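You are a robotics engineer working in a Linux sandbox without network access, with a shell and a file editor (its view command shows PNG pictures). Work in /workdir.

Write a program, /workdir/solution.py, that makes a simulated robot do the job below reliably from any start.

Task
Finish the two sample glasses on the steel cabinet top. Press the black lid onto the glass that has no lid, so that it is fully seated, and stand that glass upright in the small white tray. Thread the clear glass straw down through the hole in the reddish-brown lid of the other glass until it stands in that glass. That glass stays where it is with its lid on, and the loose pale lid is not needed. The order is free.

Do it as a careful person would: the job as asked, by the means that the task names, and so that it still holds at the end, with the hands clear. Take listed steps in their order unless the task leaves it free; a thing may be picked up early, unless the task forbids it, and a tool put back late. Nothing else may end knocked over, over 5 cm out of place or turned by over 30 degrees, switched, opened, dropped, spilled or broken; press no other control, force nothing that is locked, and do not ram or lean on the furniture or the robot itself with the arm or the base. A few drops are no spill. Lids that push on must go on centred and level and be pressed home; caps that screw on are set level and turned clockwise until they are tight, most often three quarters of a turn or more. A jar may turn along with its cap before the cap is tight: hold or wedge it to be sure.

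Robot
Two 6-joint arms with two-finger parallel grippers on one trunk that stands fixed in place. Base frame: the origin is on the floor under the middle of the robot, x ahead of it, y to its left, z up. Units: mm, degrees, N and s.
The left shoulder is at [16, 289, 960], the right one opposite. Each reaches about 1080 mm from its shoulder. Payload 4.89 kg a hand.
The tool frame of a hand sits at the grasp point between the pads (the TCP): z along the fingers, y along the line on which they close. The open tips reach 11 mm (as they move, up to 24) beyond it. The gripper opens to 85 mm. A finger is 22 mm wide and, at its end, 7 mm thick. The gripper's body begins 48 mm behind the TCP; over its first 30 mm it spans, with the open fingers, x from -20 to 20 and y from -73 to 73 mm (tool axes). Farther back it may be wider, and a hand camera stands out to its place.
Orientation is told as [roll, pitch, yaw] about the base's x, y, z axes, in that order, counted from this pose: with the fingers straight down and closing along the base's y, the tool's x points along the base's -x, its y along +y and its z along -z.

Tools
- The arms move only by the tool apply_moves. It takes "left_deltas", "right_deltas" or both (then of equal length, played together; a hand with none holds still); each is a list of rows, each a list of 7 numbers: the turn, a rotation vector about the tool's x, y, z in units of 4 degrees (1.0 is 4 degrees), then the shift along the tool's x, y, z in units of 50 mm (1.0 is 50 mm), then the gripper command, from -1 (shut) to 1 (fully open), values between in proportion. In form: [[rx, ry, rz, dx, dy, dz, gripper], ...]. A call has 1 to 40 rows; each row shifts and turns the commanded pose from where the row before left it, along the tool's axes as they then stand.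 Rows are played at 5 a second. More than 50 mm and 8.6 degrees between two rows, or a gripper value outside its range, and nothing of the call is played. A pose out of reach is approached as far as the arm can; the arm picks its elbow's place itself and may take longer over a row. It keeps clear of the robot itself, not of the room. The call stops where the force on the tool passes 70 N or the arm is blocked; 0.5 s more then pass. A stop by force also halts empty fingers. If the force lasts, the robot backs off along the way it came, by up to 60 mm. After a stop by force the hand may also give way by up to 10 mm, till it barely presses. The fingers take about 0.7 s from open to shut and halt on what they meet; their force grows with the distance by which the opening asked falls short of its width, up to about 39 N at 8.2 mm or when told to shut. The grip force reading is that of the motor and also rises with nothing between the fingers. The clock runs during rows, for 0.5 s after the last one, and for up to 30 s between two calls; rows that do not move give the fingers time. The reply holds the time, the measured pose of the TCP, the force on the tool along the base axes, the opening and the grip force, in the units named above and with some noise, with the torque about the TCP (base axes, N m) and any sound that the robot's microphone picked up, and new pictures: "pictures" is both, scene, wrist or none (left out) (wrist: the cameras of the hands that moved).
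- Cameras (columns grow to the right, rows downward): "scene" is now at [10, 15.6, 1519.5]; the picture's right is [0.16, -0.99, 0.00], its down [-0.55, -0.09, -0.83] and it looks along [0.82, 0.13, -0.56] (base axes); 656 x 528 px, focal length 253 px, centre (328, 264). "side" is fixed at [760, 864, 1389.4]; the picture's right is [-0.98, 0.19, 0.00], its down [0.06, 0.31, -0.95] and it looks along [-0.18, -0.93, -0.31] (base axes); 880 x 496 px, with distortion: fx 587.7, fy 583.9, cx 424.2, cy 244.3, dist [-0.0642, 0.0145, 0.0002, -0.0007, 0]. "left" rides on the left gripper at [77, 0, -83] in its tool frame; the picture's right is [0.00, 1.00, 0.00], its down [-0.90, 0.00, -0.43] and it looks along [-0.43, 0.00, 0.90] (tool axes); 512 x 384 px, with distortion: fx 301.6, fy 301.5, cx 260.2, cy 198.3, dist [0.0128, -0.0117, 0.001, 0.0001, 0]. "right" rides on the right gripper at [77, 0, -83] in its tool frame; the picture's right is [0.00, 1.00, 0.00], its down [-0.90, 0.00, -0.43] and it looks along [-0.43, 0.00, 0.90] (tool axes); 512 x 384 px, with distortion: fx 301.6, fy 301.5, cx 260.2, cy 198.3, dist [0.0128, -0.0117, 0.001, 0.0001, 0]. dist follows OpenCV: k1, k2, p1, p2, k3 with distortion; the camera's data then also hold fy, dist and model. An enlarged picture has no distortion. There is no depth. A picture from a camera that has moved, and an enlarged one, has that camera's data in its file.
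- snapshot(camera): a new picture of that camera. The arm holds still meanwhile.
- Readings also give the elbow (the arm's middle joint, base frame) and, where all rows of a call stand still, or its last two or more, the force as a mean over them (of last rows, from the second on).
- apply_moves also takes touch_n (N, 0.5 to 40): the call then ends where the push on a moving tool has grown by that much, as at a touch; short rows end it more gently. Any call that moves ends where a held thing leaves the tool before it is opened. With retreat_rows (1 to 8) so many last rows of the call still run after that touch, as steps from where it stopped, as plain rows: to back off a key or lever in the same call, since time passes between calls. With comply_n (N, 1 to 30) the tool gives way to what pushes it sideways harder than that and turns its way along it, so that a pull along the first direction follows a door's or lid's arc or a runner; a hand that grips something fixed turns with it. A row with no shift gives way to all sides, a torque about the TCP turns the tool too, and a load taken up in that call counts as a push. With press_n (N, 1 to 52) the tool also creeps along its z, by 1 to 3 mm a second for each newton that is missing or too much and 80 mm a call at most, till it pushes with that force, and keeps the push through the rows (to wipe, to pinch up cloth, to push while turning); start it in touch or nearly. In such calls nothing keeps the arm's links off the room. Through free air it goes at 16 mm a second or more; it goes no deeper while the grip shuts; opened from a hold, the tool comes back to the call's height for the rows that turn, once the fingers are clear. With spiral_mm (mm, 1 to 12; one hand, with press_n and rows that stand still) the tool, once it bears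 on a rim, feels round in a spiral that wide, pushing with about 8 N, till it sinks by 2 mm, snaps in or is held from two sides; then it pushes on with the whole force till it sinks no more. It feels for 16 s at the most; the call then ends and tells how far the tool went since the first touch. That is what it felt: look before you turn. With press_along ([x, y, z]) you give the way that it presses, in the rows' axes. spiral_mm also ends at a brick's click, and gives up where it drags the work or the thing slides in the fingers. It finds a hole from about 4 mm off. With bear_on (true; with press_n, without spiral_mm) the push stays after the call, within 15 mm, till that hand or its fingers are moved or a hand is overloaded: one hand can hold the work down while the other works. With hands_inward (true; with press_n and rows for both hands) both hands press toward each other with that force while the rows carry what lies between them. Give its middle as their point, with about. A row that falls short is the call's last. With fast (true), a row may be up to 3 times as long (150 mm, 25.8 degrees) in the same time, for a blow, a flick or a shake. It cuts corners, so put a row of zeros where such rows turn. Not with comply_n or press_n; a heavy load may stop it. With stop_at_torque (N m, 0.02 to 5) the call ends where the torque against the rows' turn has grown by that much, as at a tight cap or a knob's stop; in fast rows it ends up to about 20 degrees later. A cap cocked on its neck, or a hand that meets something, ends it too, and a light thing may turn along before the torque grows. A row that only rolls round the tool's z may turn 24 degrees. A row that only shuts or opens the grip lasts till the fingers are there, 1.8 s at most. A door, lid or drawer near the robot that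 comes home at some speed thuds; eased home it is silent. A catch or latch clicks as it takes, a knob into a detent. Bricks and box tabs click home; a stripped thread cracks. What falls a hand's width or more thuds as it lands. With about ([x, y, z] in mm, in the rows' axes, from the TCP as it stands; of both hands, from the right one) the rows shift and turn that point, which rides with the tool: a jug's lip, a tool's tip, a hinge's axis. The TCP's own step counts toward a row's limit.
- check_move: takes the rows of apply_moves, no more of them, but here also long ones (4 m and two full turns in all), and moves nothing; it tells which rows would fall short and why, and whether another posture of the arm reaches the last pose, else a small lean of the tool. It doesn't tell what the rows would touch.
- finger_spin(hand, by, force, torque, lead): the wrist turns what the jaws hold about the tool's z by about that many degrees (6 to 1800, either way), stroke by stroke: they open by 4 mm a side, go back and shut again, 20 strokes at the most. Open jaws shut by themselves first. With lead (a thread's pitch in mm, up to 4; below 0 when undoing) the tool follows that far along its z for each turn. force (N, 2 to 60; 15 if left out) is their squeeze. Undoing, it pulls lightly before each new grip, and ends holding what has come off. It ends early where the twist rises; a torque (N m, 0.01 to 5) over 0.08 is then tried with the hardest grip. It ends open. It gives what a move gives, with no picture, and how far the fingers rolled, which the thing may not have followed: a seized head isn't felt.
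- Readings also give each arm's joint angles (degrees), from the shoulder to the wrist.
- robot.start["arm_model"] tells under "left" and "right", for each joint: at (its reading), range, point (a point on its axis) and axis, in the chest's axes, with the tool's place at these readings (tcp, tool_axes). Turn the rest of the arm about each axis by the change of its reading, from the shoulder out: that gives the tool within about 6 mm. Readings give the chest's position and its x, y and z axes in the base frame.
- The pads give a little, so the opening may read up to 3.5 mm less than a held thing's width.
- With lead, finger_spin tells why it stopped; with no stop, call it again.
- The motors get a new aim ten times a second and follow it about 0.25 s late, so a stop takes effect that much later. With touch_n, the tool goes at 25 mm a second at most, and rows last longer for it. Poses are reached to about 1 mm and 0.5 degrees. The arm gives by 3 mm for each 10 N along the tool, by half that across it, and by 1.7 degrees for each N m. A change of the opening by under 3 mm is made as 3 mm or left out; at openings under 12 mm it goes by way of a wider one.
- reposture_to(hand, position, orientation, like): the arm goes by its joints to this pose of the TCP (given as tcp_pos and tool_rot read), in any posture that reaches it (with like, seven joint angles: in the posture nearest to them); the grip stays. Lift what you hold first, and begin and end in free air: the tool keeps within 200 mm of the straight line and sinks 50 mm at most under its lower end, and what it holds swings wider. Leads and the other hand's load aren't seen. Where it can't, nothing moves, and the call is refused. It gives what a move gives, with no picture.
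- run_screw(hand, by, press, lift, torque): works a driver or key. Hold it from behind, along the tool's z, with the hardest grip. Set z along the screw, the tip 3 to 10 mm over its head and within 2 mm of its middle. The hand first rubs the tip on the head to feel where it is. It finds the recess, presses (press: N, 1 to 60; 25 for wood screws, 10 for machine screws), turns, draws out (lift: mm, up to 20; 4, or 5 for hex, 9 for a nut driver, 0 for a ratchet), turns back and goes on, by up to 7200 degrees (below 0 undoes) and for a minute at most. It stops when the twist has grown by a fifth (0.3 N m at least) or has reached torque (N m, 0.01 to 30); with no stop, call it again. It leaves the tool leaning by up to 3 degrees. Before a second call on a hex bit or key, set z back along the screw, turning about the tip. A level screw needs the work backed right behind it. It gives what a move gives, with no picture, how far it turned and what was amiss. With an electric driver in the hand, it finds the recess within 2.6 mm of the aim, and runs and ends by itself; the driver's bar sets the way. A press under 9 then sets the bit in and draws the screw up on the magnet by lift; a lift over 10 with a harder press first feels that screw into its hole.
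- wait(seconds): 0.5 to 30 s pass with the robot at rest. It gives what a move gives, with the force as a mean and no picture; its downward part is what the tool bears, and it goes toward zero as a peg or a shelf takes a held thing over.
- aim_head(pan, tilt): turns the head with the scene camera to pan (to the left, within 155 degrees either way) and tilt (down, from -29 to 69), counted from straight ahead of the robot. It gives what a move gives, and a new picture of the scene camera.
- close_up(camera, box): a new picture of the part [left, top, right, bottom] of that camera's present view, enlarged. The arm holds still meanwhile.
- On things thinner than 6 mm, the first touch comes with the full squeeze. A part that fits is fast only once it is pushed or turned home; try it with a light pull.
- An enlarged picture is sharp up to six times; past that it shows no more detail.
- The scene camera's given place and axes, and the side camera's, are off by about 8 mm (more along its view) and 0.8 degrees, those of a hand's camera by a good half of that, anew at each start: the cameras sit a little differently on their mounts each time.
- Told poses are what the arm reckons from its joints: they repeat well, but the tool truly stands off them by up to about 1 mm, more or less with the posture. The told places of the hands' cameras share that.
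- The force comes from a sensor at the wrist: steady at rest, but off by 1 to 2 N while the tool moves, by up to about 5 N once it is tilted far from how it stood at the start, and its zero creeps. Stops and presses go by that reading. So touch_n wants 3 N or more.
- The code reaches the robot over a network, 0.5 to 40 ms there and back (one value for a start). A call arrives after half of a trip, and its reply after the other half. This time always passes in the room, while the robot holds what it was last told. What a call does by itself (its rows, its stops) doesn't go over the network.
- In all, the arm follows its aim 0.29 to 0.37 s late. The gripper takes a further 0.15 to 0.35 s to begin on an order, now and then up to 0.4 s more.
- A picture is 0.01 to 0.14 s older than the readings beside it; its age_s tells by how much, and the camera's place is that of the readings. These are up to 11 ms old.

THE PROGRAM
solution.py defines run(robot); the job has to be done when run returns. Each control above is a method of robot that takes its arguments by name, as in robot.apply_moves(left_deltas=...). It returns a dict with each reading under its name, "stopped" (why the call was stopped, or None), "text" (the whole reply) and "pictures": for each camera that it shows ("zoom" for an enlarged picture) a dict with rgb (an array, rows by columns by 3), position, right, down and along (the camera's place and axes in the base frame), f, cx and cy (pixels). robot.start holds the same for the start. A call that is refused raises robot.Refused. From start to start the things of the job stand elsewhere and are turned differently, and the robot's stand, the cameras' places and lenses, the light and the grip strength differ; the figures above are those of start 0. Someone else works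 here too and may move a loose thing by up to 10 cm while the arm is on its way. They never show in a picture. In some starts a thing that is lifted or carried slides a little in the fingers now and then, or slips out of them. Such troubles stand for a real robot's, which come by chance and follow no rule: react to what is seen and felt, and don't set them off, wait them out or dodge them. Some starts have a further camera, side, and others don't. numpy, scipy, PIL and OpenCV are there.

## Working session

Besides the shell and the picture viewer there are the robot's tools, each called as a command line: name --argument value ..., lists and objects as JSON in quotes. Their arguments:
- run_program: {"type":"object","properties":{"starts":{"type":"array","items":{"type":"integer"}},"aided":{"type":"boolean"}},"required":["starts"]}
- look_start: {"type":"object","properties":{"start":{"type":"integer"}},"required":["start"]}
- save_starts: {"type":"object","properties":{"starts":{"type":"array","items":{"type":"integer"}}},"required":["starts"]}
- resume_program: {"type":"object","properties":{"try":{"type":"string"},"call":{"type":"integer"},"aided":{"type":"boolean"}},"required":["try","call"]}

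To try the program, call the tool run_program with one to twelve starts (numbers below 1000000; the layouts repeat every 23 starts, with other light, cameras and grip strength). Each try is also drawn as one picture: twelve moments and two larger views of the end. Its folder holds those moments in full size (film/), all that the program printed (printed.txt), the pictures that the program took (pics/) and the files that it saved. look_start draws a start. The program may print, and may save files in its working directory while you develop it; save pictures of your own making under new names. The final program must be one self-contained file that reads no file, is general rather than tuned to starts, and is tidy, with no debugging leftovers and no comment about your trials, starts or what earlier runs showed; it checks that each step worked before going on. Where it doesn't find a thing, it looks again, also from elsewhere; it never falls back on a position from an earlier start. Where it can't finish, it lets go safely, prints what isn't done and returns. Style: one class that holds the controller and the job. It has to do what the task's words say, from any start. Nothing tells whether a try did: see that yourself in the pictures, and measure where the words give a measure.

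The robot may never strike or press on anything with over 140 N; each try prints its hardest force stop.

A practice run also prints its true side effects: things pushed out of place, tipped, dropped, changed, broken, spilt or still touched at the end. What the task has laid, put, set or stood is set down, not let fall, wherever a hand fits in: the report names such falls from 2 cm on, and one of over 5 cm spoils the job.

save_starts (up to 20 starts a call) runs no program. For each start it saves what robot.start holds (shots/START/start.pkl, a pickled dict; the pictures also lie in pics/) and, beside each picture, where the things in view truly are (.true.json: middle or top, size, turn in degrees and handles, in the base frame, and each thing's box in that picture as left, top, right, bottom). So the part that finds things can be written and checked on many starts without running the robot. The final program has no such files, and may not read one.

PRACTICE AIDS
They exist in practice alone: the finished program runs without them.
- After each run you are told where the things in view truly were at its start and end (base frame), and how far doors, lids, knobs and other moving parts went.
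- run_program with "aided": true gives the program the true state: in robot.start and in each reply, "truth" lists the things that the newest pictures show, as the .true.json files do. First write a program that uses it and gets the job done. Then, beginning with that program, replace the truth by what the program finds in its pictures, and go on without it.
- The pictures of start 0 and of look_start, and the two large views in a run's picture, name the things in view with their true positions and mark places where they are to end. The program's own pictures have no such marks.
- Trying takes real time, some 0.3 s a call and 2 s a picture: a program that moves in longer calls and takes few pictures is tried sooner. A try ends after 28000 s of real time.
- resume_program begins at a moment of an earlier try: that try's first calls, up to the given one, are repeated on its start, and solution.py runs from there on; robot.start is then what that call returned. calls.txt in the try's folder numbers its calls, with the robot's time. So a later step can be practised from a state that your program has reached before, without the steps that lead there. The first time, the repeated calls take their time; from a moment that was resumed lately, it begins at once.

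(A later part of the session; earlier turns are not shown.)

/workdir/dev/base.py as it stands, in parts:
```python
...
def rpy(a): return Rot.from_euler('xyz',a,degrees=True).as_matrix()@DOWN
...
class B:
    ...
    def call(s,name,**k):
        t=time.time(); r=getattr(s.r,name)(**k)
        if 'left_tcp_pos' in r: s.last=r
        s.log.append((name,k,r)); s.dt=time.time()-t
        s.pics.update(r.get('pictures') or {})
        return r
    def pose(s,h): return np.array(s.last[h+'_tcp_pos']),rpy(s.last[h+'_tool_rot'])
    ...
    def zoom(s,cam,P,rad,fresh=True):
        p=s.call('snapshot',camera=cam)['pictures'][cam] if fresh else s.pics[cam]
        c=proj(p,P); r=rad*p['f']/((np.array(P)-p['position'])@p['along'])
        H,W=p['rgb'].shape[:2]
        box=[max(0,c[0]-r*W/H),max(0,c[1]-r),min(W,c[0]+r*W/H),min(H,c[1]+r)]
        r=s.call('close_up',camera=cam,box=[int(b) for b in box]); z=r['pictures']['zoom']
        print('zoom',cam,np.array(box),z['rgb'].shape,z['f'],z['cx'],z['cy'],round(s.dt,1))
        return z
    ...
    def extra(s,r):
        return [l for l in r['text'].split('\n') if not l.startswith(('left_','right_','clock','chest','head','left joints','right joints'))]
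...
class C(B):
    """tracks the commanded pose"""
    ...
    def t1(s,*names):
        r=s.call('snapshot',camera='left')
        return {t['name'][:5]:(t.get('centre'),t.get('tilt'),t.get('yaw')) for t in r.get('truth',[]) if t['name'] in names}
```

```bash
cd /workdir; wc -l runs/048_start8/calls.txt; cat > dev/e1.py <<'EOF'
import io,contextlib
def run(robot):
    b=C(robot); b.g={'left':-1,'right':-1}
    G=np.array([600,50.8,0.]); R=rpy([0,0,0]); a=np.array([0,0,21.3])
    N=('dark bamboo lid','dark-lidded drinking glass')
    def q(f,*a,**k):
        with contextlib.redirect_stdout(io.StringIO()): return f(*a,**k)
    def show(tag,r0):
        r=q(b.still,'left',3); p,Rm=b.pose('left')
        t=list(b.t1(*N).values())
        print(tag,p,r['left_tool_rot'],r['left_wrist_force'],r['left_wrist_torque'],b.extra(r0),b.extra(r),r0['stopped'],t)
        return t[-1][0][2]
    def P(x,y,z,th=1,yaw=0):
        Rk=rpy([th,0,0])@Rot.from_euler('z',-yaw,degrees=True).as_matrix()
        return G+[x,y,1058.9+z]-Rk@a,Rk
    b.cmd['left']=P(0,0,-7)
    show('level',q(b.line,'left',*P(0,-0.6,-5,-0.5),step=1,turn=0.5))
    show('ease',q(b.line,'left',*P(0,-0.6,-2,-0.5),step=1,turn=0.5))
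    show('open',q(b.grip,'left',1))
    show('up',q(b.line,'left',[600.3,50,1115],R))
    q(b.grip,'left',-1)
    show('touch',q(b.line,'left',[600.3,50,1090],R,step=1,touch_n=3))
    b.zoom('side',[600,50,1062],30)
    for i in range(14):
        show('deeper',b.call('apply_moves',left_deltas=[[0,0,0,0,0,0.02,-1]]*2))
    b.zoom('side',[600,50,1062],30)
EOF
cat dev/base.py dev/e1.py > solution.py
```

```text
100 runs/048_start8/calls.txt
```

resume_program --try "runs/048_start8" --call 100 --aided true

```text
start 8: the program ran to its end; ended at 213 s after 62 calls; force stops 0; side effects: lidded glass/cap came off; lidded glass is still touched; lidded glass/cap is still touched; picture: runs/049_start8/film.png
truly, at the start (base frame, mm): drinking glass middle [447.0, 127.0, 985.0], turned 84.0 degrees; white weighing tray top [595.0, 222.0, 913.0], turned 132.0 degrees; glass straw middle [682.0, -226.0, 915.0], turned -3.0 degrees; dark-lidded drinking glass middle [600.0, 50.0, 985.0], turned 148.0 degrees; dark bamboo lid middle [600.0, 50.0, 1058.0], turned 148.0 degrees; black plastic lid middle [460.0, -35.0, 927.0], turned -45.0 degrees
truly, at the end (base frame, mm): drinking glass middle [447.0, 127.0, 985.0], turned 84.0 degrees; white weighing tray top [595.0, 222.0, 913.0], turned 132.0 degrees; glass straw middle [682.0, -226.0, 915.0], turned -3.0 degrees; dark-lidded drinking glass middle [600.0, 50.0, 985.0], turned 148.0 degrees; dark bamboo lid middle [600.0, 50.0, 1064.0], turned 147.0 degrees; black plastic lid middle [460.0, -35.0, 927.0], turned -45.0 degrees; weighing tray middle [595.0, 222.0, 917.0], turned 132.0 degrees; top supply cabinet drawer middle [618.0, 89.0, 779.0], slid to 0.0 (shut 0.0, open 475.0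); second supply cabinet drawer middle [618.0, 89.0, 635.0], slid to 0.0 (shut 0.0, open 475.0); bamboo lid middle [976.0, 71.0, 919.0], turned -45.0 degrees
truly, parts that move: top supply cabinet drawer slides from 0 (shut) to 475 (open) mm: 0 at the start, 0 to 0 on the way, 0 at the end; second supply cabinet drawer slides from 0 (shut) to 475 (open) mm: 0 at the start, 0 to 0 on the way, 0 at the end
.0, 50.0, 1065.0], 6, 146.0)]
zoom side [373.67 262.34 445.26 302.69] (497, 880, 3) 6711.0 626.0 -215.4 0.6
deeper [ 600.6   49.  1096.6] [0.0, 0.2, 0.1] [-0.7, -0.5, 4.0] [0.05, 0.0, 0.01] [] [] None [([601.0, 50.0, 985.0], 0, 148.0), ([601.0, 50.0, 1065.0], 7, 146.0)]
deeper [ 600.6   48.9 1096.5] [0.0, 0.2, 0.1] [0.0, 0.0, 7.7] [0.07, -0.02, 0.01] [] [] None [([600.0, 50.0, 985.0], 0, 148.0), ([601.0, 50.0, 1065.0], 7, 147.0)]
deeper [ 600.6   48.8 1096.4] [0.0, 0.1, 0.1] [-1.2, 0.3, 12.8] [0.09, 0.09, 0.0] [] [] None [([600.0, 50.0, 985.0], 0, 148.0), ([601.0, 50.0, 1064.0], 7, 147.0)]
deeper [ 600.6   48.6 1096.3] [0.0, 0.1, 0.1] [-2.0, 0.4, 17.1] [0.08, 0.15, 0.09] [] [] None [([600.0, 50.0, 985.0], 0, 148.0), ([601.0, 50.0, 1064.0], 7, 147.0)]
deeper [ 600.5   48.6 1096.3] [0.0, 0.1, 0.1] [-1.5, 0.5, 18.9] [0.12, 0.17, -0.03] [] [] None [([600.0, 50.0, 985.0], 0, 148.0), ([601.0, 50.0, 1064.0], 7, 147.0)]
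deeper [ 600.5   48.5 1096.2] [0.0, 0.1, 0.1] [-1.3, 0.5, 22.7] [0.14, 0.19, -0.09] [] [] None [([600.0, 50.0, 985.0], 0, 148.0), ([601.0, 50.0, 1064.0], 8, 147.0)]
deeper [ 600.4   48.5 1096.2] [0.0, 0.0, 0.1] [-2.2, 0.7, 27.0] [0.16, 0.23, -0.01] [] [] None [([600.0, 50.0, 985.0], 0, 148.0), ([600.0, 50.0, 1064.0], 8, 147.0)]
deeper [ 600.4   48.6 1096.2] [-0.1, 0.0, 0.0] [-1.4, -1.7, 29.6] [0.09, 0.17, 0.11] [] [] None [([600.0, 50.0, 985.0], 0, 148.0), ([600.0, 50.0, 1064.0], 8, 147.0)]
deeper [ 600.4   48.2 1096. ] [0.0, 0.0, 0.0] [-1.8, 0.5, 34.4] [0.2, 0.25, -0.06] [] [] None [([600.0, 50.0, 985.0], 0, 148.0), ([600.0, 50.0, 1064.0], 8, 147.0)]
deeper [ 600.3   48.3 1096. ] [-0.2, -0.1, 0.0] [-2.3, -0.6, 39.1] [0.17, 0.36, -0.1] [] [] None [([600.0, 50.0, 985.0], 0, 148.0), ([600.0, 50.0, 1064.0], 8, 147.0)]
deeper [ 600.3   48.3 1095.9] [-0.2, -0.2, 0.0] [-2.3, -0.8, 42.4] [0.17, 0.34, -0.12] [] [] None [([600.0, 50.0, 985.0], 0, 148.0), ([600.0, 50.0, 1064.0], 8, 147.0)]
deeper [ 600.2   48.2 1095.9] [-0.2, -0.2, 0.0] [-1.7, -1.8, 45.3] [0.17, 0.35, 0.09] [] [] None [([600.0, 50.0, 985.0], 0, 148.0), ([600.0, 50.0, 1064.0], 8, 147.0)]
deeper [ 600.1   48.2 1095.9] [-0.2, -0.2, 0.0] [-2.2, -1.1, 51.0] [0.28, 0.41, 0.11] [] [] None [([600.0, 50.0, 985.0], 0, 148.0), ([600.0, 50.0, 1064.0], 9, 147.0)]
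deeper [ 600.    48.1 1095.8] [-0.2, -0.3, 0.0] [-1.7, -2.1, 53.1] [0.21, 0.35, 0.17] [] [] None [([600.0, 50.0, 985.0], 0, 148.0), ([600.0, 50.0, 1064.0], 9, 147.0)]
zoom side [373.67 262.34 445.26 302.69] (497, 880, 3) 6711.0 626.0 -215.4 0.8
```

```bash
cd /workdir; d=$(ls -d runs/*|tail -1); cat $d/printed.txt | cut -c1-300 | head -6
```

```text
level [ 600.1   49.6 1079.4] [0.1, 0.0, 0.2] [-1.9, 3.1, 8.3] [0.22, 0.06, 0.09] [] [] None [([601.0, 50.0, 985.0], 0, 148.0), ([601.0, 50.0, 1066.0], 1, 146.0)]
ease [ 600.    49.6 1079.4] [0.0, 0.2, 0.2] [-1.2, 3.1, 1.3] [0.13, -0.03, 0.04] [] [] None [([601.0, 50.0, 985.0], 0, 148.0), ([600.0, 50.0, 1066.0], 1, 146.0)]
open [ 599.9   49.8 1079.4] [0.0, 0.2, 0.2] [-0.3, 0.1, -0.9] [-0.03, -0.02, 0.01] [] [] None [([601.0, 50.0, 985.0], 0, 148.0), ([601.0, 50.0, 1065.0], 6, 146.0)]
up [ 601.    49.1 1115.5] [0.0, 0.2, 0.2] [-0.2, 0.1, -1.2] [-0.04, -0.03, -0.02] [] [] None [([601.0, 50.0, 985.0], 0, 148.0), ([601.0, 50.0, 1065.0], 6, 146.0)]
touch [ 600.6   49.  1096.7] [0.0, 0.2, 0.0] [-0.4, -0.3, 0.4] [0.03, -0.05, -0.01] ["stopped in row 21 (left hand): the force on the tool changed by as much as was asked; the commanded pose now lies on the row's line, as far along as the tool got"] [] stopped in row 21 (left hand): the force on the
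zoom side [373.67 262.34 445.26 302.69] (497, 880, 3) 6711.0 626.0 -215.4 0.6
```

```bash
cd /workdir; cat > dev/e1.py <<'EOF'
import io,contextlib
def run(robot):
    b=C(robot); b.g={'left':-1,'right':-1}
    G=np.array([600,50.8,0.]); R=rpy([0,0,0]); a=np.array([0,0,21.3])
    N=('dark bamboo lid','dark-lidded drinking glass')
    def q(f,*a,**k):
        with contextlib.redirect_stdout(io.StringIO()): return f(*a,**k)
    def show(tag,r0):
        r=q(b.still,'left',3); p,Rm=b.pose('left')
        t=list(b.t1(*N).values()); d=p+Rm@a-G-[0,0,1058.9]
        print(tag,d,'rel %.1f'%(d[2]-(r['right_tcp_pos'][2]-1022.1)),r['left_tool_rot'],r['left_wrist_force'],r['left_wrist_torque'],b.extra(r0),b.extra(r),t[1])
        return d[2]
    def P(x,y,z,th=1,yaw=0):
        Rk=rpy([th,0,0])@Rot.from_euler('z',-yaw,degrees=True).as_matrix()
        return G+[x,y,1058.9+z]-Rk@a,Rk
    b.cmd['left']=(np.array([600,50,1079.]),R)
    def mv(tag,*p): return show(tag,q(b.line,'left',*P(*p),step=0.5,turn=1,about=a))
    mv('start',0,0,-3,0)
    for th in (3,6,9,12,15): mv('tilt %g'%th,0,0,-3,th)
    th=6
    mv('back',0,0,-3,th)
    for z in (0,0.7,1.4,2.1,2.8):
        mv('up %g'%z,0,0,z,th); d=mv('   down',0,0,-6,th)
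EOF
cat dev/base.py dev/e1.py > solution.py
```

```text
(no output)
```

resume_program --try "runs/019_start8" --call 22 --aided true

```text
start 8: the program ran to its end; ended at 93 s after 51 calls; force stops 0; side effects: lidded glass/cap came off; lidded glass is still touched; lidded glass/cap is still touched; picture: runs/050_start8/film.png
truly, at the start (base frame, mm): drinking glass middle [447.0, 127.0, 985.0], turned 84.0 degrees; white weighing tray top [595.0, 222.0, 913.0], turned 132.0 degrees; glass straw middle [682.0, -226.0, 915.0], turned -3.0 degrees; dark-lidded drinking glass middle [600.0, 50.0, 985.0], turned 148.0 degrees; dark bamboo lid middle [600.0, 50.0, 1058.0], turned 148.0 degrees; black plastic lid middle [460.0, -35.0, 927.0], turned -45.0 degrees
truly, at the end (base frame, mm): drinking glass middle [447.0, 127.0, 985.0], turned 84.0 degrees; white weighing tray top [595.0, 222.0, 913.0], turned 132.0 degrees; glass straw middle [682.0, -226.0, 915.0], turned -3.0 degrees; dark-lidded drinking glass middle [601.0, 50.0, 985.0], turned 148.0 degrees; dark bamboo lid middle [601.0, 50.0, 1065.0], turned 148.0 degrees; black plastic lid middle [460.0, -35.0, 927.0], turned -45.0 degrees; weighing tray middle [595.0, 222.0, 917.0], turned 132.0 degrees; top supply cabinet drawer middle [618.0, 89.0, 779.0], slid to 0.0 (shut 0.0, open 475.0); second supply cabinet drawer middle [618.0, 89.0, 635.0], slid to 0.0 (shut 0.0, open 475.0); bamboo lid middle [976.0, 71.0, 919.0], turned -45.0 degrees
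truly, parts that move: top supply cabinet drawer slides from 0 (shut) to 475 (open) mm: 0 at the start, 0 to 0 on the way, 0 at the end; second supply cabinet drawer slides from 0 (shut) to 475 (open) mm: 0 at the start, 0 to 0 on the way, 0 at the end
start [-0.2  -0.63 -3.3 ] rel -3.3 [0.2, 0.0, 0.1] [-0.4, 0.7, -0.4] [-0.02, -0.04, 0.01] [] [] ([600.0, 50.0, 1063.0], 0, 148.0)
tilt 3 [-0.18 -0.72 -2.97] rel -3.0 [2.9, 0.2, 0.1] [0.0, 0.9, -1.2] [-0.01, 0.05, -0.01] [] [] ([601.0, 50.0, 1063.0], 3, 148.0)
tilt 6 [-0.14 -0.78 -2.89] rel -3.1 [5.7, 0.1, 0.2] [0.3, 0.4, -0.7] [-0.11, 0.06, 0.03] [] [] ([600.0, 49.0, 1064.0], 6, 148.0)
tilt 9 [-0.58 -1.1  -2.04] rel -2.6 [8.9, 0.2, 0.2] [-1.0, 1.9, 0.8] [-0.1, 0.0, 0.0] [] [] ([600.0, 49.0, 1064.0], 9, 148.0)
tilt 12 [-0.32 -0.92 -2.06] rel -2.8 [11.6, 0.1, -0.2] [-0.9, 1.1, 3.1] [-0.09, 0.1, 0.05] [] [] ([600.0, 48.0, 1064.0], 11, 148.0)
tilt 15 [-0.32 -0.73 -0.51] rel -1.1 [14.6, -0.2, -0.1] [0.3, 2.3, 7.0] [-0.25, 0.1, 0.02] [] [] ([600.0, 48.0, 1066.0], 14, 148.0)
back [-0.07 -0.6  -1.68] rel -2.0 [6.2, 0.2, -0.1] [-1.3, 0.5, 1.7] [0.1, -0.03, -0.02] [] [] ([600.0, 50.0, 1064.0], 6, 148.0)
up 0 [-0.11 -0.44 -0.88] rel -1.3 [6.1, 0.3, -0.1] [-0.7, -0.7, -5.0] [0.0, -0.01, -0.01] [] [] ([600.0, 50.0, 1065.0], 6, 148.0)
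   down [-0.1  -0.5  -2.08] rel -2.5 [6.2, 0.0, -0.1] [-1.3, 1.2, 7.2] [0.13, -0.04, -0.02] [] [] ([600.0, 50.0, 1064.0], 6, 148.0)
up 0.7 [-0.23 -0.57 -0.38] rel -1.1 [6.0, 0.1, -0.1] [-0.8, -0.7, -5.6] [-0.03, -0.07, -0.02] [] [] ([600.0, 50.0, 1066.0], 6, 148.0)
   down [ 0.2  -0.56 -0.77] rel -0.9 [6.3, 0.0, 0.0] [-1.0, 2.6, 10.0] [0.22, 0.08, 0.02] [] [] ([601.0, 50.0, 1066.0], 6, 148.0)
up 1.4 [-0.03 -0.47  1.62] rel 1.5 [6.0, 0.1, -0.1] [0.4, 0.4, -1.8] [-0.03, 0.06, 0.01] [] [] ([600.0, 50.0, 1068.0], 6, 148.0)
   down [ 0.3  -0.56 -0.97] rel -1.0 [6.3, 0.0, 0.0] [-1.0, 3.3, 10.7] [0.11, 0.05, 0.0] [] [] ([601.0, 50.0, 1065.0], 6, 148.0)
up 2.1 [-0.17 -1.26  1.23] rel 1.1 [6.3, 0.2, 0.0] [0.3, 2.9, -1.7] [0.05, 0.06, 0.01] [] [] ([600.0, 49.0, 1067.0], 6, 148.0)
   down [ 0.2  -0.36 -0.97] rel -1.0 [6.3, 0.0, 0.0] [-0.1, 3.8, 10.0] [0.14, 0.22, 0.02] [] [] ([601.0, 49.0, 1065.0], 6, 148.0)
up 2.8 [-0.03 -0.47  3.52] rel 3.5 [6.0, 0.1, -0.1] [0.4, -0.2, -1.4] [0.02, 0.06, 0.02] [] [] ([600.0, 50.0, 1070.0], 6, 148.0)
   down [ 0.1  -0.46 -1.07] rel -1.0 [6.3, 0.0, 0.0] [-1.5, 3.7, 10.6] [0.16, 0.01, 0.0] [] [] ([601.0, 50.0, 1065.0], 6, 148.0)
```

```bash
cd /workdir; d=$(ls -d runs/*|tail -1); cat $d/printed.txt | cut -c1-300 | head -3
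```

```text
start [-0.2  -0.63 -3.3 ] rel -3.3 [0.2, 0.0, 0.1] [-0.4, 0.7, -0.4] [-0.02, -0.04, 0.01] [] [] ([600.0, 50.0, 1063.0], 0, 148.0)
tilt 3 [-0.18 -0.72 -2.97] rel -3.0 [2.9, 0.2, 0.1] [0.0, 0.9, -1.2] [-0.01, 0.05, -0.01] [] [] ([601.0, 50.0, 1063.0], 3, 148.0)
tilt 6 [-0.14 -0.78 -2.89] rel -3.1 [5.7, 0.1, 0.2] [0.3, 0.4, -0.7] [-0.11, 0.06, 0.03] [] [] ([600.0, 49.0, 1064.0], 6, 148.0)
```

```bash
cd /workdir; python - <<'EOF'
s=open('dev/e1.py').read()
i=s.index("    for th in (3,6,9,12,15)")
s=s[:i]+'''    for th,zs in ((2,(0,0.5,1.0)),(4,(-0.5,0,0.5,1.0)),(6,(-1,0,0.5,1.0))):
      mv('tilt %g'%th,0,0,-3,th)
      for z in zs:
        mv('up %g'%z,0,0,z,th); d=mv('   down',0,0,-6,th)
        if d>-2.6: return
'''
open('dev/e1.py','w').write(s)
EOF
cat dev/base.py dev/e1.py > solution.py
```

```text
(no output)
```

resume_program --try "runs/019_start8" --call 22 --aided true

```text
start 8: the program ran to its end; ended at 121 s after 72 calls; force stops 0; side effects: lidded glass/cap came off; lidded glass is still touched; lidded glass/cap is still touched; picture: runs/051_start8/film.png
truly, at the start (base frame, mm): drinking glass middle [447.0, 127.0, 985.0], turned 84.0 degrees; white weighing tray top [595.0, 222.0, 913.0], turned 132.0 degrees; glass straw middle [682.0, -226.0, 915.0], turned -3.0 degrees; dark-lidded drinking glass middle [600.0, 50.0, 985.0], turned 148.0 degrees; dark bamboo lid middle [600.0, 50.0, 1058.0], turned 148.0 degrees; black plastic lid middle [460.0, -35.0, 927.0], turned -45.0 degrees
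truly, at the end (base frame, mm): drinking glass middle [447.0, 127.0, 985.0], turned 84.0 degrees; white weighing tray top [595.0, 222.0, 913.0], turned 132.0 degrees; glass straw middle [682.0, -226.0, 915.0], turned -3.0 degrees; dark-lidded drinking glass middle [601.0, 50.0, 985.0], turned 148.0 degrees; dark bamboo lid middle [601.0, 50.0, 1064.0], turned 148.0 degrees; black plastic lid middle [460.0, -35.0, 927.0], turned -45.0 degrees; weighing tray middle [595.0, 222.0, 917.0], turned 132.0 degrees; top supply cabinet drawer middle [618.0, 89.0, 779.0], slid to 0.0 (shut 0.0, open 475.0); second supply cabinet drawer middle [618.0, 89.0, 635.0], slid to 0.0 (shut 0.0, open 475.0); bamboo lid middle [976.0, 71.0, 919.0], turned -45.0 degrees
truly, parts that move: top supply cabinet drawer slides from 0 (shut) to 475 (open) mm: 0 at the start, 0 to 0 on the way, 0 at the end; second supply cabinet drawer slides from 0 (shut) to 475 (open) mm: 0 at the start, 0 to 0 on the way, 0 at the end
.12, 0.0] [] [] ([601.0, 50.0, 1065.0], 2, 148.0)
   down [ 0.2  -0.46 -2.99] rel -2.9 [2.0, 0.0, 0.1] [-0.9, 1.1, 3.9] [-0.01, 0.01, -0.01] [] [] ([601.0, 50.0, 1063.0], 2, 148.0)
up 1 [-0.14 -0.79 -0.99] rel -2.8 [1.9, 0.1, 0.1] [-0.1, 0.8, -7.5] [-0.04, -0.01, -0.02] [] [] ([600.0, 50.0, 1066.0], 2, 148.0)
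   down [ 0.1  -0.36 -2.99] rel -3.0 [2.0, 0.0, 0.1] [-1.0, 0.8, 3.7] [0.03, -0.01, -0.02] [] [] ([601.0, 50.0, 1063.0], 2, 148.0)
tilt 4 [-0.04 -0.51 -3.45] rel -3.5 [4.0, 0.1, 0.1] [0.6, 1.1, -1.0] [-0.09, 0.13, 0.0] [] [] ([601.0, 50.0, 1063.0], 4, 148.0)
up -0.5 [ 0.06 -0.51 -2.05] rel -2.8 [4.0, 0.1, 0.1] [0.3, 0.5, -5.1] [-0.1, 0.09, 0.01] [] [] ([601.0, 50.0, 1064.0], 4, 148.0)
   down [ 0.1  -0.41 -3.35] rel -3.2 [4.0, 0.0, 0.1] [-0.2, 0.6, 5.3] [0.0, 0.08, 0.01] [] [] ([601.0, 50.0, 1063.0], 4, 148.0)
up 0 [-0.04 -0.51 -1.95] rel -2.9 [4.0, 0.1, 0.1] [0.3, 0.9, -4.8] [-0.1, 0.08, 0.0] [] [] ([600.0, 50.0, 1065.0], 4, 148.0)
   down [-0.   -0.31 -3.15] rel -2.8 [4.0, 0.0, 0.1] [-0.3, 0.9, 5.5] [-0.06, 0.05, -0.01] [] [] ([601.0, 50.0, 1063.0], 4, 148.0)
up 0.5 [-0.14 -0.61 -1.15] rel -2.5 [4.0, 0.1, 0.1] [-0.2, 0.8, -6.5] [-0.09, 0.03, 0.02] [] [] ([600.0, 50.0, 1065.0], 4, 148.0)
   down [ 0.2  -0.21 -3.25] rel -3.0 [4.0, 0.0, 0.1] [-0.1, 0.7, 5.1] [-0.01, 0.08, 0.01] [] [] ([601.0, 50.0, 1063.0], 4, 148.0)
up 1 [ 0.16 -0.61 -1.35] rel -2.8 [4.0, 0.1, 0.1] [0.1, 0.4, -6.3] [0.01, 0.1, 0.01] [] [] ([600.0, 50.0, 1065.0], 4, 148.0)
   down [ 0.2  -0.28 -3.05] rel -3.0 [4.1, 0.0, 0.1] [0.0, 0.4, 5.8] [0.05, 0.11, 0.02] [] [] ([601.0, 50.0, 1063.0], 4, 148.0)
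tilt 6 [-0.04 -0.55 -2.89] rel -3.1 [5.8, 0.1, 0.2] [0.0, 0.5, -0.9] [-0.09, 0.0, 0.0] [] [] ([601.0, 50.0, 1063.0], 6, 148.0)
up -1 [-0.04 -0.31 -2.19] rel -2.7 [5.9, 0.1, 0.2] [-0.3, -0.2, -5.1] [-0.05, -0.01, 0.0] [] [] ([601.0, 50.0, 1064.0], 6, 148.0)
   down [ 0.09 -0.44 -2.88] rel -2.9 [6.1, 0.0, 0.2] [-0.6, 1.2, 5.3] [0.08, 0.05, 0.0] [] [] ([601.0, 50.0, 1063.0], 6, 148.0)
up 0 [ 0.16 -0.17 -1.78] rel -2.8 [6.0, 0.1, 0.2] [-0.2, -0.4, -5.4] [-0.03, 0.03, 0.0] [] [] ([601.0, 50.0, 1065.0], 6, 148.0)
   down [ 0.09 -0.67 -2.98] rel -3.1 [6.0, 0.0, 0.2] [-1.4, 3.4, 7.4] [-0.04, -0.01, -0.01] [] [] ([601.0, 50.0, 1064.0], 6, 148.0)
up 0.5 [ 0.16 -0.17 -1.68] rel -2.7 [6.0, 0.1, 0.2] [-0.4, 0.2, -5.6] [-0.12, -0.01, 0.01] [] [] ([601.0, 50.0, 1065.0], 6, 148.0)
   down [ 0.29 -0.43 -2.27] rel -2.0 [6.4, 0.0, 0.2] [-1.1, 3.7, 8.4] [0.12, 0.09, 0.0] [] [] ([601.0, 50.0, 1064.0], 6, 148.0)
```

```bash
cd /workdir; d=$(ls -d runs/*|tail -1); cat $d/printed.txt | cut -c1-300 | head -8
```

```text
start [-0.2  -0.63 -3.3 ] rel -3.3 [0.2, 0.0, 0.1] [-0.4, 0.7, -0.4] [-0.02, -0.04, 0.01] [] [] ([600.0, 50.0, 1063.0], 0, 148.0)
tilt 2 [-0.14 -0.59 -3.29] rel -3.3 [1.9, 0.1, 0.1] [-0.1, 0.3, -1.0] [-0.05, 0.04, 0.01] [] [] ([601.0, 50.0, 1063.0], 2, 148.0)
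up 0 [ 0.06 -0.49 -1.69] rel -2.7 [1.9, 0.1, 0.1] [0.0, -0.1, -5.5] [-0.05, 0.04, 0.0] [] [] ([601.0, 50.0, 1065.0], 2, 148.0)
   down [-0.   -0.56 -2.99] rel -2.9 [2.0, 0.0, 0.1] [-0.9, 1.0, 3.9] [-0.03, 0.02, -0.01] [] [] ([601.0, 50.0, 1063.0], 2, 148.0)
up 0.5 [ 0.36 -0.79 -1.19] rel -2.6 [1.9, 0.1, 0.1] [0.5, 0.4, -6.8] [-0.04, 0.12, 0.0] [] [] ([601.0, 50.0, 1065.0], 2, 148.0)
   down [ 0.2  -0.46 -2.99] rel -2.9 [2.0, 0.0, 0.1] [-0.9, 1.1, 3.9] [-0.01, 0.01, -0.01] [] [] ([601.0, 50.0, 1063.0], 2, 148.0)
up 1 [-0.14 -0.79 -0.99] rel -2.8 [1.9, 0.1, 0.1] [-0.1, 0.8, -7.5] [-0.04, -0.01, -0.02] [] [] ([600.0, 50.0, 1066.0], 2, 148.0)
   down [ 0.1  -0.36 -2.99] rel -3.0 [2.0, 0.0, 0.1] [-1.0, 0.8, 3.7] [0.03, -0.01, -0.02] [] [] ([601.0, 50.0, 1063.0], 2, 148.0)
```

```bash
cd /workdir; cat > dev/e1.py <<'EOF'
import io,contextlib
def run(robot):
    b=C(robot); b.g={'left':-1,'right':-1}
    G=np.array([600,50.5,0.]); R=rpy([0,0,0]); a=np.array([0,0,21.3])
    b.cmd['left']=(np.array([600,50,1095.]),R)
    N=('dark bamboo lid','dark-lidded drinking glass')
    def q(f,*a,**k):
        with contextlib.redirect_stdout(io.StringIO()): return f(*a,**k)
    def show(tag,r0):
        r=q(b.still,'left',3); p,Rm=b.pose('left')
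        t=list(b.t1(*N).values()); d=p+Rm@a-G-[0,0,1058.9]
        print(tag,d,r['left_tool_rot'],r['left_wrist_force'],r['left_wrist_torque'],b.extra(r0),b.extra(r),t[1])
        return d[2]
    def P(x,y,z,th=1,yaw=-4.3):
        Rk=rpy([th,0,0])@Rot.from_euler('z',-yaw,degrees=True).as_matrix()
        return G+[x,y,1058.9+z]-Rk@a,Rk
    def mv(tag,*p): return show(tag,q(b.line,'left',*P(*p),step=0.5,turn=1,about=a))
    def dith(tag,y,z,th,ax=2,ay=1):
        return show(tag,q(b.path,'left',[P(ax*np.sin(t),y+ay*np.sin(t/2),z,th) for t in np.linspace(0,8*np.pi,40)]))
    q(b.line,'left',*P(0,2.5,4,3),step=3,about=a)
    mv('down',0,2.5,-0.5,3); mv('in',0,-1.5,-2,3)
    for th in (2.5,2,1.5,1.0,0.7):
        dith('th %g'%th,-1.5,-2.5,th)
    for z,th in ((-4,0.6),(-5.5,0.4),(-7,0.2),(-8.5,0),(-10,-0.2)):
        mv('z %g'%z,0,-2,z,th); dith('   dith',-2.5,z,th,2.5,1.5)
EOF
cat dev/base.py dev/e1.py > solution.py
```

```text
(no output)
```

resume_program --try "runs/019_start8" --call 46 --aided true

```text
start 8: the program ran to its end; ended at 165 s after 52 calls; force stops 0; side effects: lidded glass is still touched; lidded glass/cap is still touched; picture: runs/052_start8/film.png
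truly, at the start (base frame, mm): drinking glass middle [447.0, 127.0, 985.0], turned 84.0 degrees; white weighing tray top [595.0, 222.0, 913.0], turned 132.0 degrees; glass straw middle [682.0, -226.0, 915.0], turned -3.0 degrees; dark-lidded drinking glass middle [600.0, 50.0, 985.0], turned 148.0 degrees; dark bamboo lid middle [600.0, 50.0, 1058.0], turned 148.0 degrees; black plastic lid middle [460.0, -35.0, 927.0], turned -45.0 degrees
truly, at the end (base frame, mm): drinking glass middle [447.0, 127.0, 985.0], turned 84.0 degrees; white weighing tray top [595.0, 222.0, 913.0], turned 132.0 degrees; glass straw middle [682.0, -226.0, 915.0], turned -3.0 degrees; dark-lidded drinking glass middle [600.0, 48.0, 985.0], turned 148.0 degrees; dark bamboo lid middle [600.0, 48.0, 1066.0], turned 143.0 degrees; black plastic lid middle [460.0, -35.0, 927.0], turned -45.0 degrees; weighing tray middle [595.0, 222.0, 917.0], turned 132.0 degrees; top supply cabinet drawer middle [618.0, 89.0, 779.0], slid to 0.0 (shut 0.0, open 475.0); second supply cabinet drawer middle [618.0, 89.0, 635.0], slid to 0.0 (shut 0.0, open 475.0); bamboo lid middle [976.0, 71.0, 919.0], turned -45.0 degrees
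truly, parts that move: top supply cabinet drawer slides from 0 (shut) to 475 (open) mm: 0 at the start, 0 to 0 on the way, 0 at the end; second supply cabinet drawer slides from 0 (shut) to 475 (open) mm: 0 at the start, 0 to 0 on the way, 0 at the end
down [0.31 2.18 0.23] [2.9, 0.2, -4.3] [0.2, -0.5, 0.2] [0.02, 0.04, 0.0] [] [] ([601.0, 52.0, 1067.0], 3, 143.0)
in [ 0.22 -1.31 -0.07] [3.2, 0.2, -4.3] [-0.1, 5.2, 1.8] [0.04, 0.0, 0.01] [] [] ([601.0, 49.0, 1066.0], 3, 143.0)
th 2.5 [-0.26 -1.2  -0.08] [2.7, 0.1, -4.3] [0.9, 3.4, 3.5] [0.27, 0.04, 0.01] [] [] ([600.0, 49.0, 1066.0], 3, 143.0)
th 2 [-0.24 -1.15 -0.08] [2.3, 0.0, -4.3] [-1.0, 4.4, 3.8] [0.1, -0.11, -0.03] [] [] ([600.0, 49.0, 1066.0], 2, 143.0)
th 1.5 [-0.49 -1.17 -0.19] [1.7, 0.1, -4.1] [1.4, 4.0, 4.2] [0.18, 0.06, -0.03] [] [] ([600.0, 49.0, 1066.0], 2, 144.0)
th 1 [-0.37 -0.96 -0.2 ] [1.2, 0.0, -4.1] [0.1, 3.3, 4.0] [0.22, -0.03, 0.02] [] [] ([600.0, 49.0, 1066.0], 1, 144.0)
th 0.7 [-0.44 -0.97 -0.2 ] [0.9, -0.1, -4.0] [-0.3, 3.7, 4.0] [0.14, -0.07, 0.03] [] [] ([600.0, 49.0, 1066.0], 1, 144.0)
z -4 [-0.34 -1.23 -0.1 ] [1.0, -0.1, -4.1] [-1.6, 4.8, 6.4] [0.23, -0.08, 0.0] [] [] ([600.0, 49.0, 1067.0], 1, 144.0)
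   dith [-0.34 -1.83 -0.1 ] [1.0, -0.1, -4.1] [-0.7, 5.5, 6.4] [0.23, 0.01, 0.0] [] [] ([600.0, 49.0, 1067.0], 1, 144.0)
z -5.5 [-0.2  -1.43 -0.2 ] [1.0, -0.2, -4.1] [-1.4, 4.3, 9.3] [0.22, -0.04, 0.01] [] [] ([600.0, 49.0, 1066.0], 1, 144.0)
   dith [-0.   -1.81  0.  ] [0.8, -0.2, -4.3] [-0.4, 6.5, 9.4] [0.28, -0.05, 0.0] [] [] ([600.0, 48.0, 1067.0], 1, 143.0)
z -7 [-0.07 -1.71  0.  ] [0.8, -0.3, -4.2] [-0.2, 6.4, 11.8] [0.27, -0.15, -0.02] [] [] ([600.0, 48.0, 1067.0], 1, 143.0)
   dith [ 0.03 -1.81 -0.2 ] [0.8, -0.3, -4.3] [-0.6, 7.7, 13.2] [0.29, -0.06, -0.03] [] [] ([600.0, 48.0, 1066.0], 1, 143.0)
z -8.5 [-0.03 -1.71 -0.2 ] [0.8, -0.4, -4.3] [0.1, 6.3, 15.2] [0.31, -0.09, 0.06] [] [] ([600.0, 48.0, 1066.0], 1, 143.0)
   dith [ 0.02 -2.1  -0.3 ] [0.3, -0.3, -4.1] [-0.2, 7.5, 15.2] [0.32, -0.03, -0.1] [] [] ([600.0, 48.0, 1066.0], 1, 143.0)
z -10 [-0.05 -2.24 -0.4 ] [0.2, -0.4, -4.1] [0.5, 6.4, 17.8] [0.32, 0.0, -0.05] [] [] ([600.0, 48.0, 1066.0], 1, 143.0)
   dith [-0.24 -2.76 -0.6 ] [0.4, -0.4, -4.1] [0.1, 9.6, 18.2] [0.38, -0.09, 0.0] [] [] ([600.0, 48.0, 1066.0], 1, 143.0)
```

```bash
cd /workdir; d=$(ls -d runs/*|tail -1); cat $d/printed.txt | cut -c1-300 | head -3
```

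```text
down [0.31 2.18 0.23] [2.9, 0.2, -4.3] [0.2, -0.5, 0.2] [0.02, 0.04, 0.0] [] [] ([601.0, 52.0, 1067.0], 3, 143.0)
in [ 0.22 -1.31 -0.07] [3.2, 0.2, -4.3] [-0.1, 5.2, 1.8] [0.04, 0.0, 0.01] [] [] ([601.0, 49.0, 1066.0], 3, 143.0)
th 2.5 [-0.26 -1.2  -0.08] [2.7, 0.1, -4.3] [0.9, 3.4, 3.5] [0.27, 0.04, 0.01] [] [] ([600.0, 49.0, 1066.0], 3, 143.0)
```

```bash
cd /workdir; python - <<'EOF'
s=open('dev/e1.py').read()
i=s.index("    for th in (2.5,2,1.5,1.0,0.7)")
s=s[:i]+'''    def sweep(tag,rad,z,th):
        for an in (0,40,80,40,0,-40,-80,-40,0):
            t=np.radians(an); mv(tag+' %d'%an,rad*np.sin(t),-rad*np.cos(t),z,th)
    sweep('r5',5,-4,1.5)
    sweep('r8',8,-5,1.0)
    sweep('r11',11,-6,0.5)
'''
s=s.replace('yaw=-4.3','yaw=0').replace("step=0.5,turn=1,about=a","step=0.7,turn=1,about=a")
open('dev/e1.py','w').write(s)
EOF
cat dev/base.py dev/e1.py > solution.py
```

```text
(no output)
```

resume_program --try "runs/019_start8" --call 46 --aided true

```text
start 8: the program ran to its end; ended at 145 s after 88 calls; force stops 0; side effects: lidded glass/cap came off; lidded glass is still touched; lidded glass/cap is still touched; picture: runs/053_start8/film.png
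truly, at the start (base frame, mm): drinking glass middle [447.0, 127.0, 985.0], turned 84.0 degrees; white weighing tray top [595.0, 222.0, 913.0], turned 132.0 degrees; glass straw middle [682.0, -226.0, 915.0], turned -3.0 degrees; dark-lidded drinking glass middle [600.0, 50.0, 985.0], turned 148.0 degrees; dark bamboo lid middle [600.0, 50.0, 1058.0], turned 148.0 degrees; black plastic lid middle [460.0, -35.0, 927.0], turned -45.0 degrees
truly, at the end (base frame, mm): drinking glass middle [447.0, 127.0, 985.0], turned 84.0 degrees; white weighing tray top [595.0, 222.0, 913.0], turned 132.0 degrees; glass straw middle [682.0, -226.0, 915.0], turned -3.0 degrees; dark-lidded drinking glass middle [601.0, 46.0, 986.0], turned 148.0 degrees; dark bamboo lid middle [600.0, 43.0, 1067.0], turned 146.0 degrees; black plastic lid middle [460.0, -35.0, 927.0], turned -45.0 degrees; weighing tray middle [595.0, 222.0, 917.0], turned 132.0 degrees; top supply cabinet drawer middle [618.0, 89.0, 779.0], slid to 0.0 (shut 0.0, open 475.0); second supply cabinet drawer middle [618.0, 89.0, 635.0], slid to 0.0 (shut 0.0, open 475.0); bamboo lid middle [976.0, 71.0, 919.0], turned -45.0 degrees
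truly, parts that move: top supply cabinet drawer slides from 0 (shut) to 475 (open) mm: 0 at the start, 0 to 0 on the way, 0 at the end; second supply cabinet drawer slides from 0 (shut) to 475 (open) mm: 0 at the start, 0 to 0 on the way, 0 at the end
.2, 1.0, 4.7] [0.16, 0.02, 0.0] [] [] ([598.0, 50.0, 1066.0], 2, 148.0)
r5 -40 [-1.66 -2.12 -0.19] [2.1, -0.1, 0.1] [4.4, 6.9, 5.4] [0.21, -0.04, 0.0] [] [] ([599.0, 48.0, 1066.0], 2, 148.0)
r5 0 [-0.34 -2.88 -0.28] [2.2, 0.1, 0.0] [-0.4, 7.9, 5.9] [0.25, -0.03, -0.02] [] [] ([600.0, 48.0, 1066.0], 2, 148.0)
r8 0 [ 0.5  -4.55 -0.28] [2.3, 0.0, -0.1] [-1.7, 13.3, 8.6] [0.45, -0.09, -0.08] [] [] ([601.0, 46.0, 1066.0], 2, 148.0)
r8 40 [ 2.53 -4.09 -0.19] [1.9, 0.2, -0.2] [-8.7, 10.6, 8.8] [0.35, 0.03, -0.06] [] [] ([603.0, 46.0, 1066.0], 2, 147.0)
r8 80 [ 4.05 -1.88 -0.29] [1.4, 0.4, -0.3] [-10.8, 2.7, 9.3] [0.27, 0.08, -0.05] [] [] ([605.0, 48.0, 1066.0], 2, 147.0)
r8 40 [ 2.97 -3.76 -0.49] [2.0, 0.1, -0.2] [-6.9, 10.9, 9.2] [0.48, -0.05, -0.02] [] [] ([603.0, 47.0, 1066.0], 2, 147.0)
r8 0 [ 0.48 -4.76 -0.49] [2.0, -0.2, -0.1] [1.1, 12.2, 9.1] [0.52, -0.07, -0.02] [] [] ([601.0, 46.0, 1066.0], 2, 148.0)
r8 -40 [-2.01 -3.89 -0.29] [1.9, -0.5, 0.0] [6.7, 9.0, 7.6] [0.5, -0.18, 0.01] [] [] ([598.0, 46.0, 1066.0], 2, 148.0)
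r8 -80 [-4.08 -1.18  0.01] [1.4, -0.6, 0.1] [10.6, 2.6, 7.1] [0.24, -0.09, 0.04] [] [] ([596.0, 49.0, 1067.0], 2, 148.0)
r8 -40 [-2.85 -3.73  0.01] [1.8, -0.4, -0.1] [6.2, 9.6, 7.5] [0.32, -0.14, -0.02] [] [] ([597.0, 47.0, 1067.0], 2, 148.0)
r8 0 [-0.2  -4.76 -0.19] [2.0, 0.0, -0.1] [-2.3, 12.1, 11.4] [0.51, 0.03, -0.02] [] [] ([600.0, 46.0, 1067.0], 2, 147.0)
r11 0 [ 0.24 -6.26  0.11] [2.0, -0.1, -0.2] [-2.3, 17.3, 13.6] [0.78, -0.08, -0.02] [] [] ([601.0, 44.0, 1067.0], 2, 147.0)
r11 40 [ 3.29 -5.54  0.01] [1.5, 0.3, -0.2] [-10.7, 13.0, 11.7] [0.54, 0.04, -0.02] [] [] ([604.0, 45.0, 1067.0], 2, 147.0)
r11 80 [ 5.95 -2.06  0.  ] [0.9, 0.4, -0.2] [-12.8, 3.0, 11.4] [0.37, 0.12, 0.0] [] [] ([606.0, 48.0, 1067.0], 2, 147.0)
r11 40 [ 4.23 -5.23 -0.29] [1.8, 0.2, -0.1] [-9.4, 14.2, 12.4] [0.66, 0.02, -0.01] [] [] ([604.0, 45.0, 1066.0], 3, 147.0)
r11 0 [ 0.87 -6.53 -0.29] [1.8, -0.2, 0.0] [1.2, 16.1, 11.4] [0.53, -0.03, 0.03] [] [] ([601.0, 44.0, 1067.0], 2, 147.0)
r11 -40 [-3.32 -5.78 -0.09] [1.4, -0.5, 0.1] [8.9, 11.1, 9.6] [0.42, -0.09, 0.06] [] [] ([597.0, 45.0, 1067.0], 2, 147.0)
r11 -80 [-6.08 -2.1   0.  ] [0.8, -0.6, 0.1] [12.4, 1.9, 9.4] [0.2, -0.13, 0.13] [] [] ([595.0, 48.0, 1067.0], 2, 147.0)
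r11 -40 [-4.05 -5.78  0.31] [1.4, -0.4, 0.0] [6.0, 13.1, 11.5] [0.36, -0.12, 0.01] [] [] ([597.0, 45.0, 1067.0], 3, 146.0)
r11 0 [-0.6  -7.31 -0.39] [1.6, 0.0, -0.1] [-2.7, 15.4, 12.0] [0.49, 0.05, -0.02] [] [] ([600.0, 43.0, 1067.0], 3, 146.0)
```

```bash
cd /workdir; d=$(ls -d runs/*|tail -1); cat $d/printed.txt | cut -c1-300 | head -8
```

```text
down [0.26 1.65 0.33] [3.1, 0.1, 0.1] [0.3, -0.4, 0.5] [0.02, 0.05, 0.0] [] [] ([601.0, 52.0, 1067.0], 3, 148.0)
in [-0.11 -1.17 -0.36] [3.3, 0.3, 0.1] [0.2, 3.8, 2.3] [0.06, 0.05, -0.05] [] [] ([600.0, 49.0, 1066.0], 3, 148.0)
r5 0 [ 0.2  -2.35 -0.68] [2.3, 0.0, 0.0] [-0.3, 7.2, 6.8] [0.55, -0.11, -0.05] [] [] ([601.0, 48.0, 1066.0], 2, 148.0)
r5 40 [ 1.43 -2.88 -0.48] [2.2, 0.2, -0.1] [-4.9, 6.3, 7.4] [0.4, 0.02, -0.07] [] [] ([602.0, 48.0, 1066.0], 2, 148.0)
r5 80 [ 2.19 -1.49 -0.29] [1.9, 0.3, -0.1] [-5.9, 1.6, 7.3] [0.24, 0.09, -0.05] [] [] ([603.0, 49.0, 1066.0], 2, 148.0)
r5 40 [ 1.53 -2.28 -0.38] [2.2, 0.2, -0.1] [-3.9, 6.8, 7.3] [0.29, 0.1, -0.06] [] [] ([602.0, 48.0, 1066.0], 2, 148.0)
r5 0 [ 0.6  -2.85 -0.68] [2.3, 0.0, 0.0] [1.1, 8.9, 6.6] [0.31, 0.04, -0.05] [] [] ([601.0, 47.0, 1066.0], 2, 148.0)
r5 -40 [-1.43 -2.28 -0.68] [2.2, -0.2, 0.1] [6.5, 6.9, 5.6] [0.17, -0.06, -0.01] [] [] ([599.0, 48.0, 1066.0], 2, 148.0)
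```

```bash
cd /workdir; cat > dev/e1.py <<'EOF'
import io,contextlib
def run(robot):
    b=C(robot); b.g={'left':-1,'right':-1}
    G=np.array([600,50.5,0.]); R=rpy([0,0,0]); a=np.array([0,0,21.3])
    N=('dark bamboo lid','dark-lidded drinking glass')
    def q(f,*a,**k):
        with contextlib.redirect_stdout(io.StringIO()): return f(*a,**k)
    def show(tag,r0):
        r=q(b.still,'left',3); p,Rm=b.pose('left')
        t=list(b.t1(*N).values()); d=p+Rm@a-G-[0,0,1058.9]; rel=d[2]-(r['right_tcp_pos'][2]-1022.1)
        print(tag,d,'rel %.1f'%rel,r['left_tool_rot'],r['left_wrist_force'],r['left_wrist_torque'],b.extra(r0),b.extra(r),t[0][0][2],t[1])
        return rel
    def P(x,y,z,th=1,yaw=0):
        Rk=rpy([th,0,0])@Rot.from_euler('z',-yaw,degrees=True).as_matrix()
        return G+[x,y,1058.9+z]-Rk@a,Rk
    b.cmd['left']=(np.array([600,50,1079.]),R)
    def mv(tag,*p): return show(tag,q(b.line,'left',*P(*p),step=0.5,turn=1,about=a))
    mv('start',0,0,-3,0)
    th=2
    mv('tilt',0,0,-3,th)
    z=0
    for goal in (-1.5,-0.8,-0.4,0.0,0.4):
        for i in range(14):
            z+=0.4
            if mv('up %.1f'%z,0,0,z,th)>goal: break
        d=mv('   down',0,0,-5,th); d=mv('   down',0,0,-7,th)
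        if d>-1.5: return
        z=max(z-1.6,0)
EOF
cat dev/base.py dev/e1.py > solution.py
```

```text
(no output)
```

resume_program --try "runs/019_start8" --call 22 --aided true

```text
start 8: the program ran to its end; ended at 68 s after 45 calls; force stops 0; side effects: lidded glass is still touched; lidded glass/cap is still touched; picture: runs/054_start8/film.png
truly, at the start (base frame, mm): drinking glass middle [447.0, 127.0, 985.0], turned 84.0 degrees; white weighing tray top [595.0, 222.0, 913.0], turned 132.0 degrees; glass straw middle [682.0, -226.0, 915.0], turned -3.0 degrees; dark-lidded drinking glass middle [600.0, 50.0, 985.0], turned 148.0 degrees; dark bamboo lid middle [600.0, 50.0, 1058.0], turned 148.0 degrees; black plastic lid middle [460.0, -35.0, 927.0], turned -45.0 degrees
truly, at the end (base frame, mm): drinking glass middle [447.0, 127.0, 985.0], turned 84.0 degrees; white weighing tray top [595.0, 222.0, 913.0], turned 132.0 degrees; glass straw middle [682.0, -226.0, 915.0], turned -3.0 degrees; dark-lidded drinking glass middle [601.0, 50.0, 985.0], turned 148.0 degrees; dark bamboo lid middle [600.0, 50.0, 1067.0], turned 148.0 degrees; black plastic lid middle [460.0, -35.0, 927.0], turned -45.0 degrees; weighing tray middle [595.0, 222.0, 917.0], turned 132.0 degrees; top supply cabinet drawer middle [618.0, 89.0, 779.0], slid to 0.0 (shut 0.0, open 475.0); second supply cabinet drawer middle [618.0, 89.0, 635.0], slid to 0.0 (shut 0.0, open 475.0); bamboo lid middle [976.0, 71.0, 919.0], turned -45.0 degrees
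truly, parts that move: top supply cabinet drawer slides from 0 (shut) to 475 (open) mm: 0 at the start, 0 to 0 on the way, 0 at the end; second supply cabinet drawer slides from 0 (shut) to 475 (open) mm: 0 at the start, 0 to 0 on the way, 0 at the end
start [-0.2  -0.43 -3.2 ] rel -3.2 [0.2, 0.0, 0.1] [0.1, 1.0, -2.0] [-0.02, 0.01, 0.01] [] [] 985.0 ([600.0, 50.0, 1063.0], 0, 148.0)
tilt [ 0.06 -0.79 -2.59] rel -2.6 [1.9, 0.1, 0.1] [-0.6, 2.6, 0.4] [0.04, -0.05, 0.0] [] [] 985.0 ([600.0, 50.0, 1064.0], 2, 148.0)
up 0.4 [-0.14 -1.13 -0.89] rel -2.1 [1.8, 0.1, 0.1] [-0.5, 2.3, -5.8] [0.05, -0.03, -0.02] [] [] 986.0 ([600.0, 49.0, 1065.0], 2, 148.0)
up 0.8 [-0.14 -0.83 -0.49] rel -1.7 [1.8, 0.1, 0.1] [-0.4, 1.5, -5.8] [0.03, -0.02, -0.01] [] [] 986.0 ([600.0, 50.0, 1066.0], 2, 148.0)
up 1.2 [ 0.06 -0.83 -0.29] rel -1.3 [1.8, 0.1, 0.1] [-0.7, 1.6, -5.1] [0.02, -0.06, -0.02] [] [] 986.0 ([600.0, 50.0, 1066.0], 2, 148.0)
   down [ 0.34 -0.47 -1.89] rel -2.0 [1.7, -0.1, 0.1] [-1.9, 1.3, 4.9] [0.05, -0.06, -0.02] [] [] 985.0 ([601.0, 50.0, 1064.0], 2, 148.0)
   down [-0.13 -0.47 -3.79] rel -3.9 [1.7, -0.2, 0.1] [-2.2, 1.6, 5.4] [0.03, -0.04, 0.0] [] [] 985.0 ([601.0, 50.0, 1063.0], 2, 148.0)
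up 0.4 [-0.14 -0.53 -1.79] rel -3.1 [1.8, 0.1, 0.1] [-0.9, 0.6, -5.8] [0.05, -0.03, -0.03] [] [] 986.0 ([600.0, 50.0, 1065.0], 2, 148.0)
up 0.8 [-0.24 -0.43 -1.19] rel -2.7 [1.8, 0.1, 0.1] [-0.8, 1.3, -6.9] [-0.04, -0.04, -0.02] [] [] 987.0 ([600.0, 50.0, 1065.0], 2, 148.0)
up 1.2 [-0.24 -0.43 -0.99] rel -2.2 [1.8, 0.1, 0.1] [-0.6, 1.5, -6.6] [-0.05, -0.02, -0.02] [] [] 986.0 ([600.0, 50.0, 1066.0], 2, 148.0)
up 1.6 [-0.04 -0.63  0.21] rel -1.1 [1.8, 0.1, 0.1] [-0.9, 1.7, -6.4] [-0.05, -0.08, -0.03] [] [] 986.0 ([600.0, 50.0, 1066.0], 2, 148.0)
up 2.0 [ 0.06 -0.63  0.11] rel -0.9 [1.8, 0.1, 0.1] [-0.9, 1.8, -5.9] [-0.05, -0.07, -0.02] [] [] 986.0 ([600.0, 50.0, 1066.0], 2, 148.0)
up 2.4 [ 0.06 -0.43  0.51] rel -0.5 [1.8, 0.1, 0.1] [-0.8, 1.3, -6.0] [-0.06, -0.07, -0.02] [] [] 986.0 ([600.0, 50.0, 1067.0], 2, 148.0)
   down [ 0.07 -0.27  0.11] rel 0.0 [1.7, -0.2, 0.1] [-1.9, 1.1, 8.9] [0.09, 0.02, -0.04] [] [] 985.0 ([600.0, 50.0, 1067.0], 2, 148.0)
   down [ 0.11 -0.27  0.11] rel 0.0 [1.7, -0.3, 0.1] [-2.8, 1.9, 13.4] [0.08, 0.01, -0.05] [] [] 985.0 ([600.0, 50.0, 1067.0], 2, 148.0)
```

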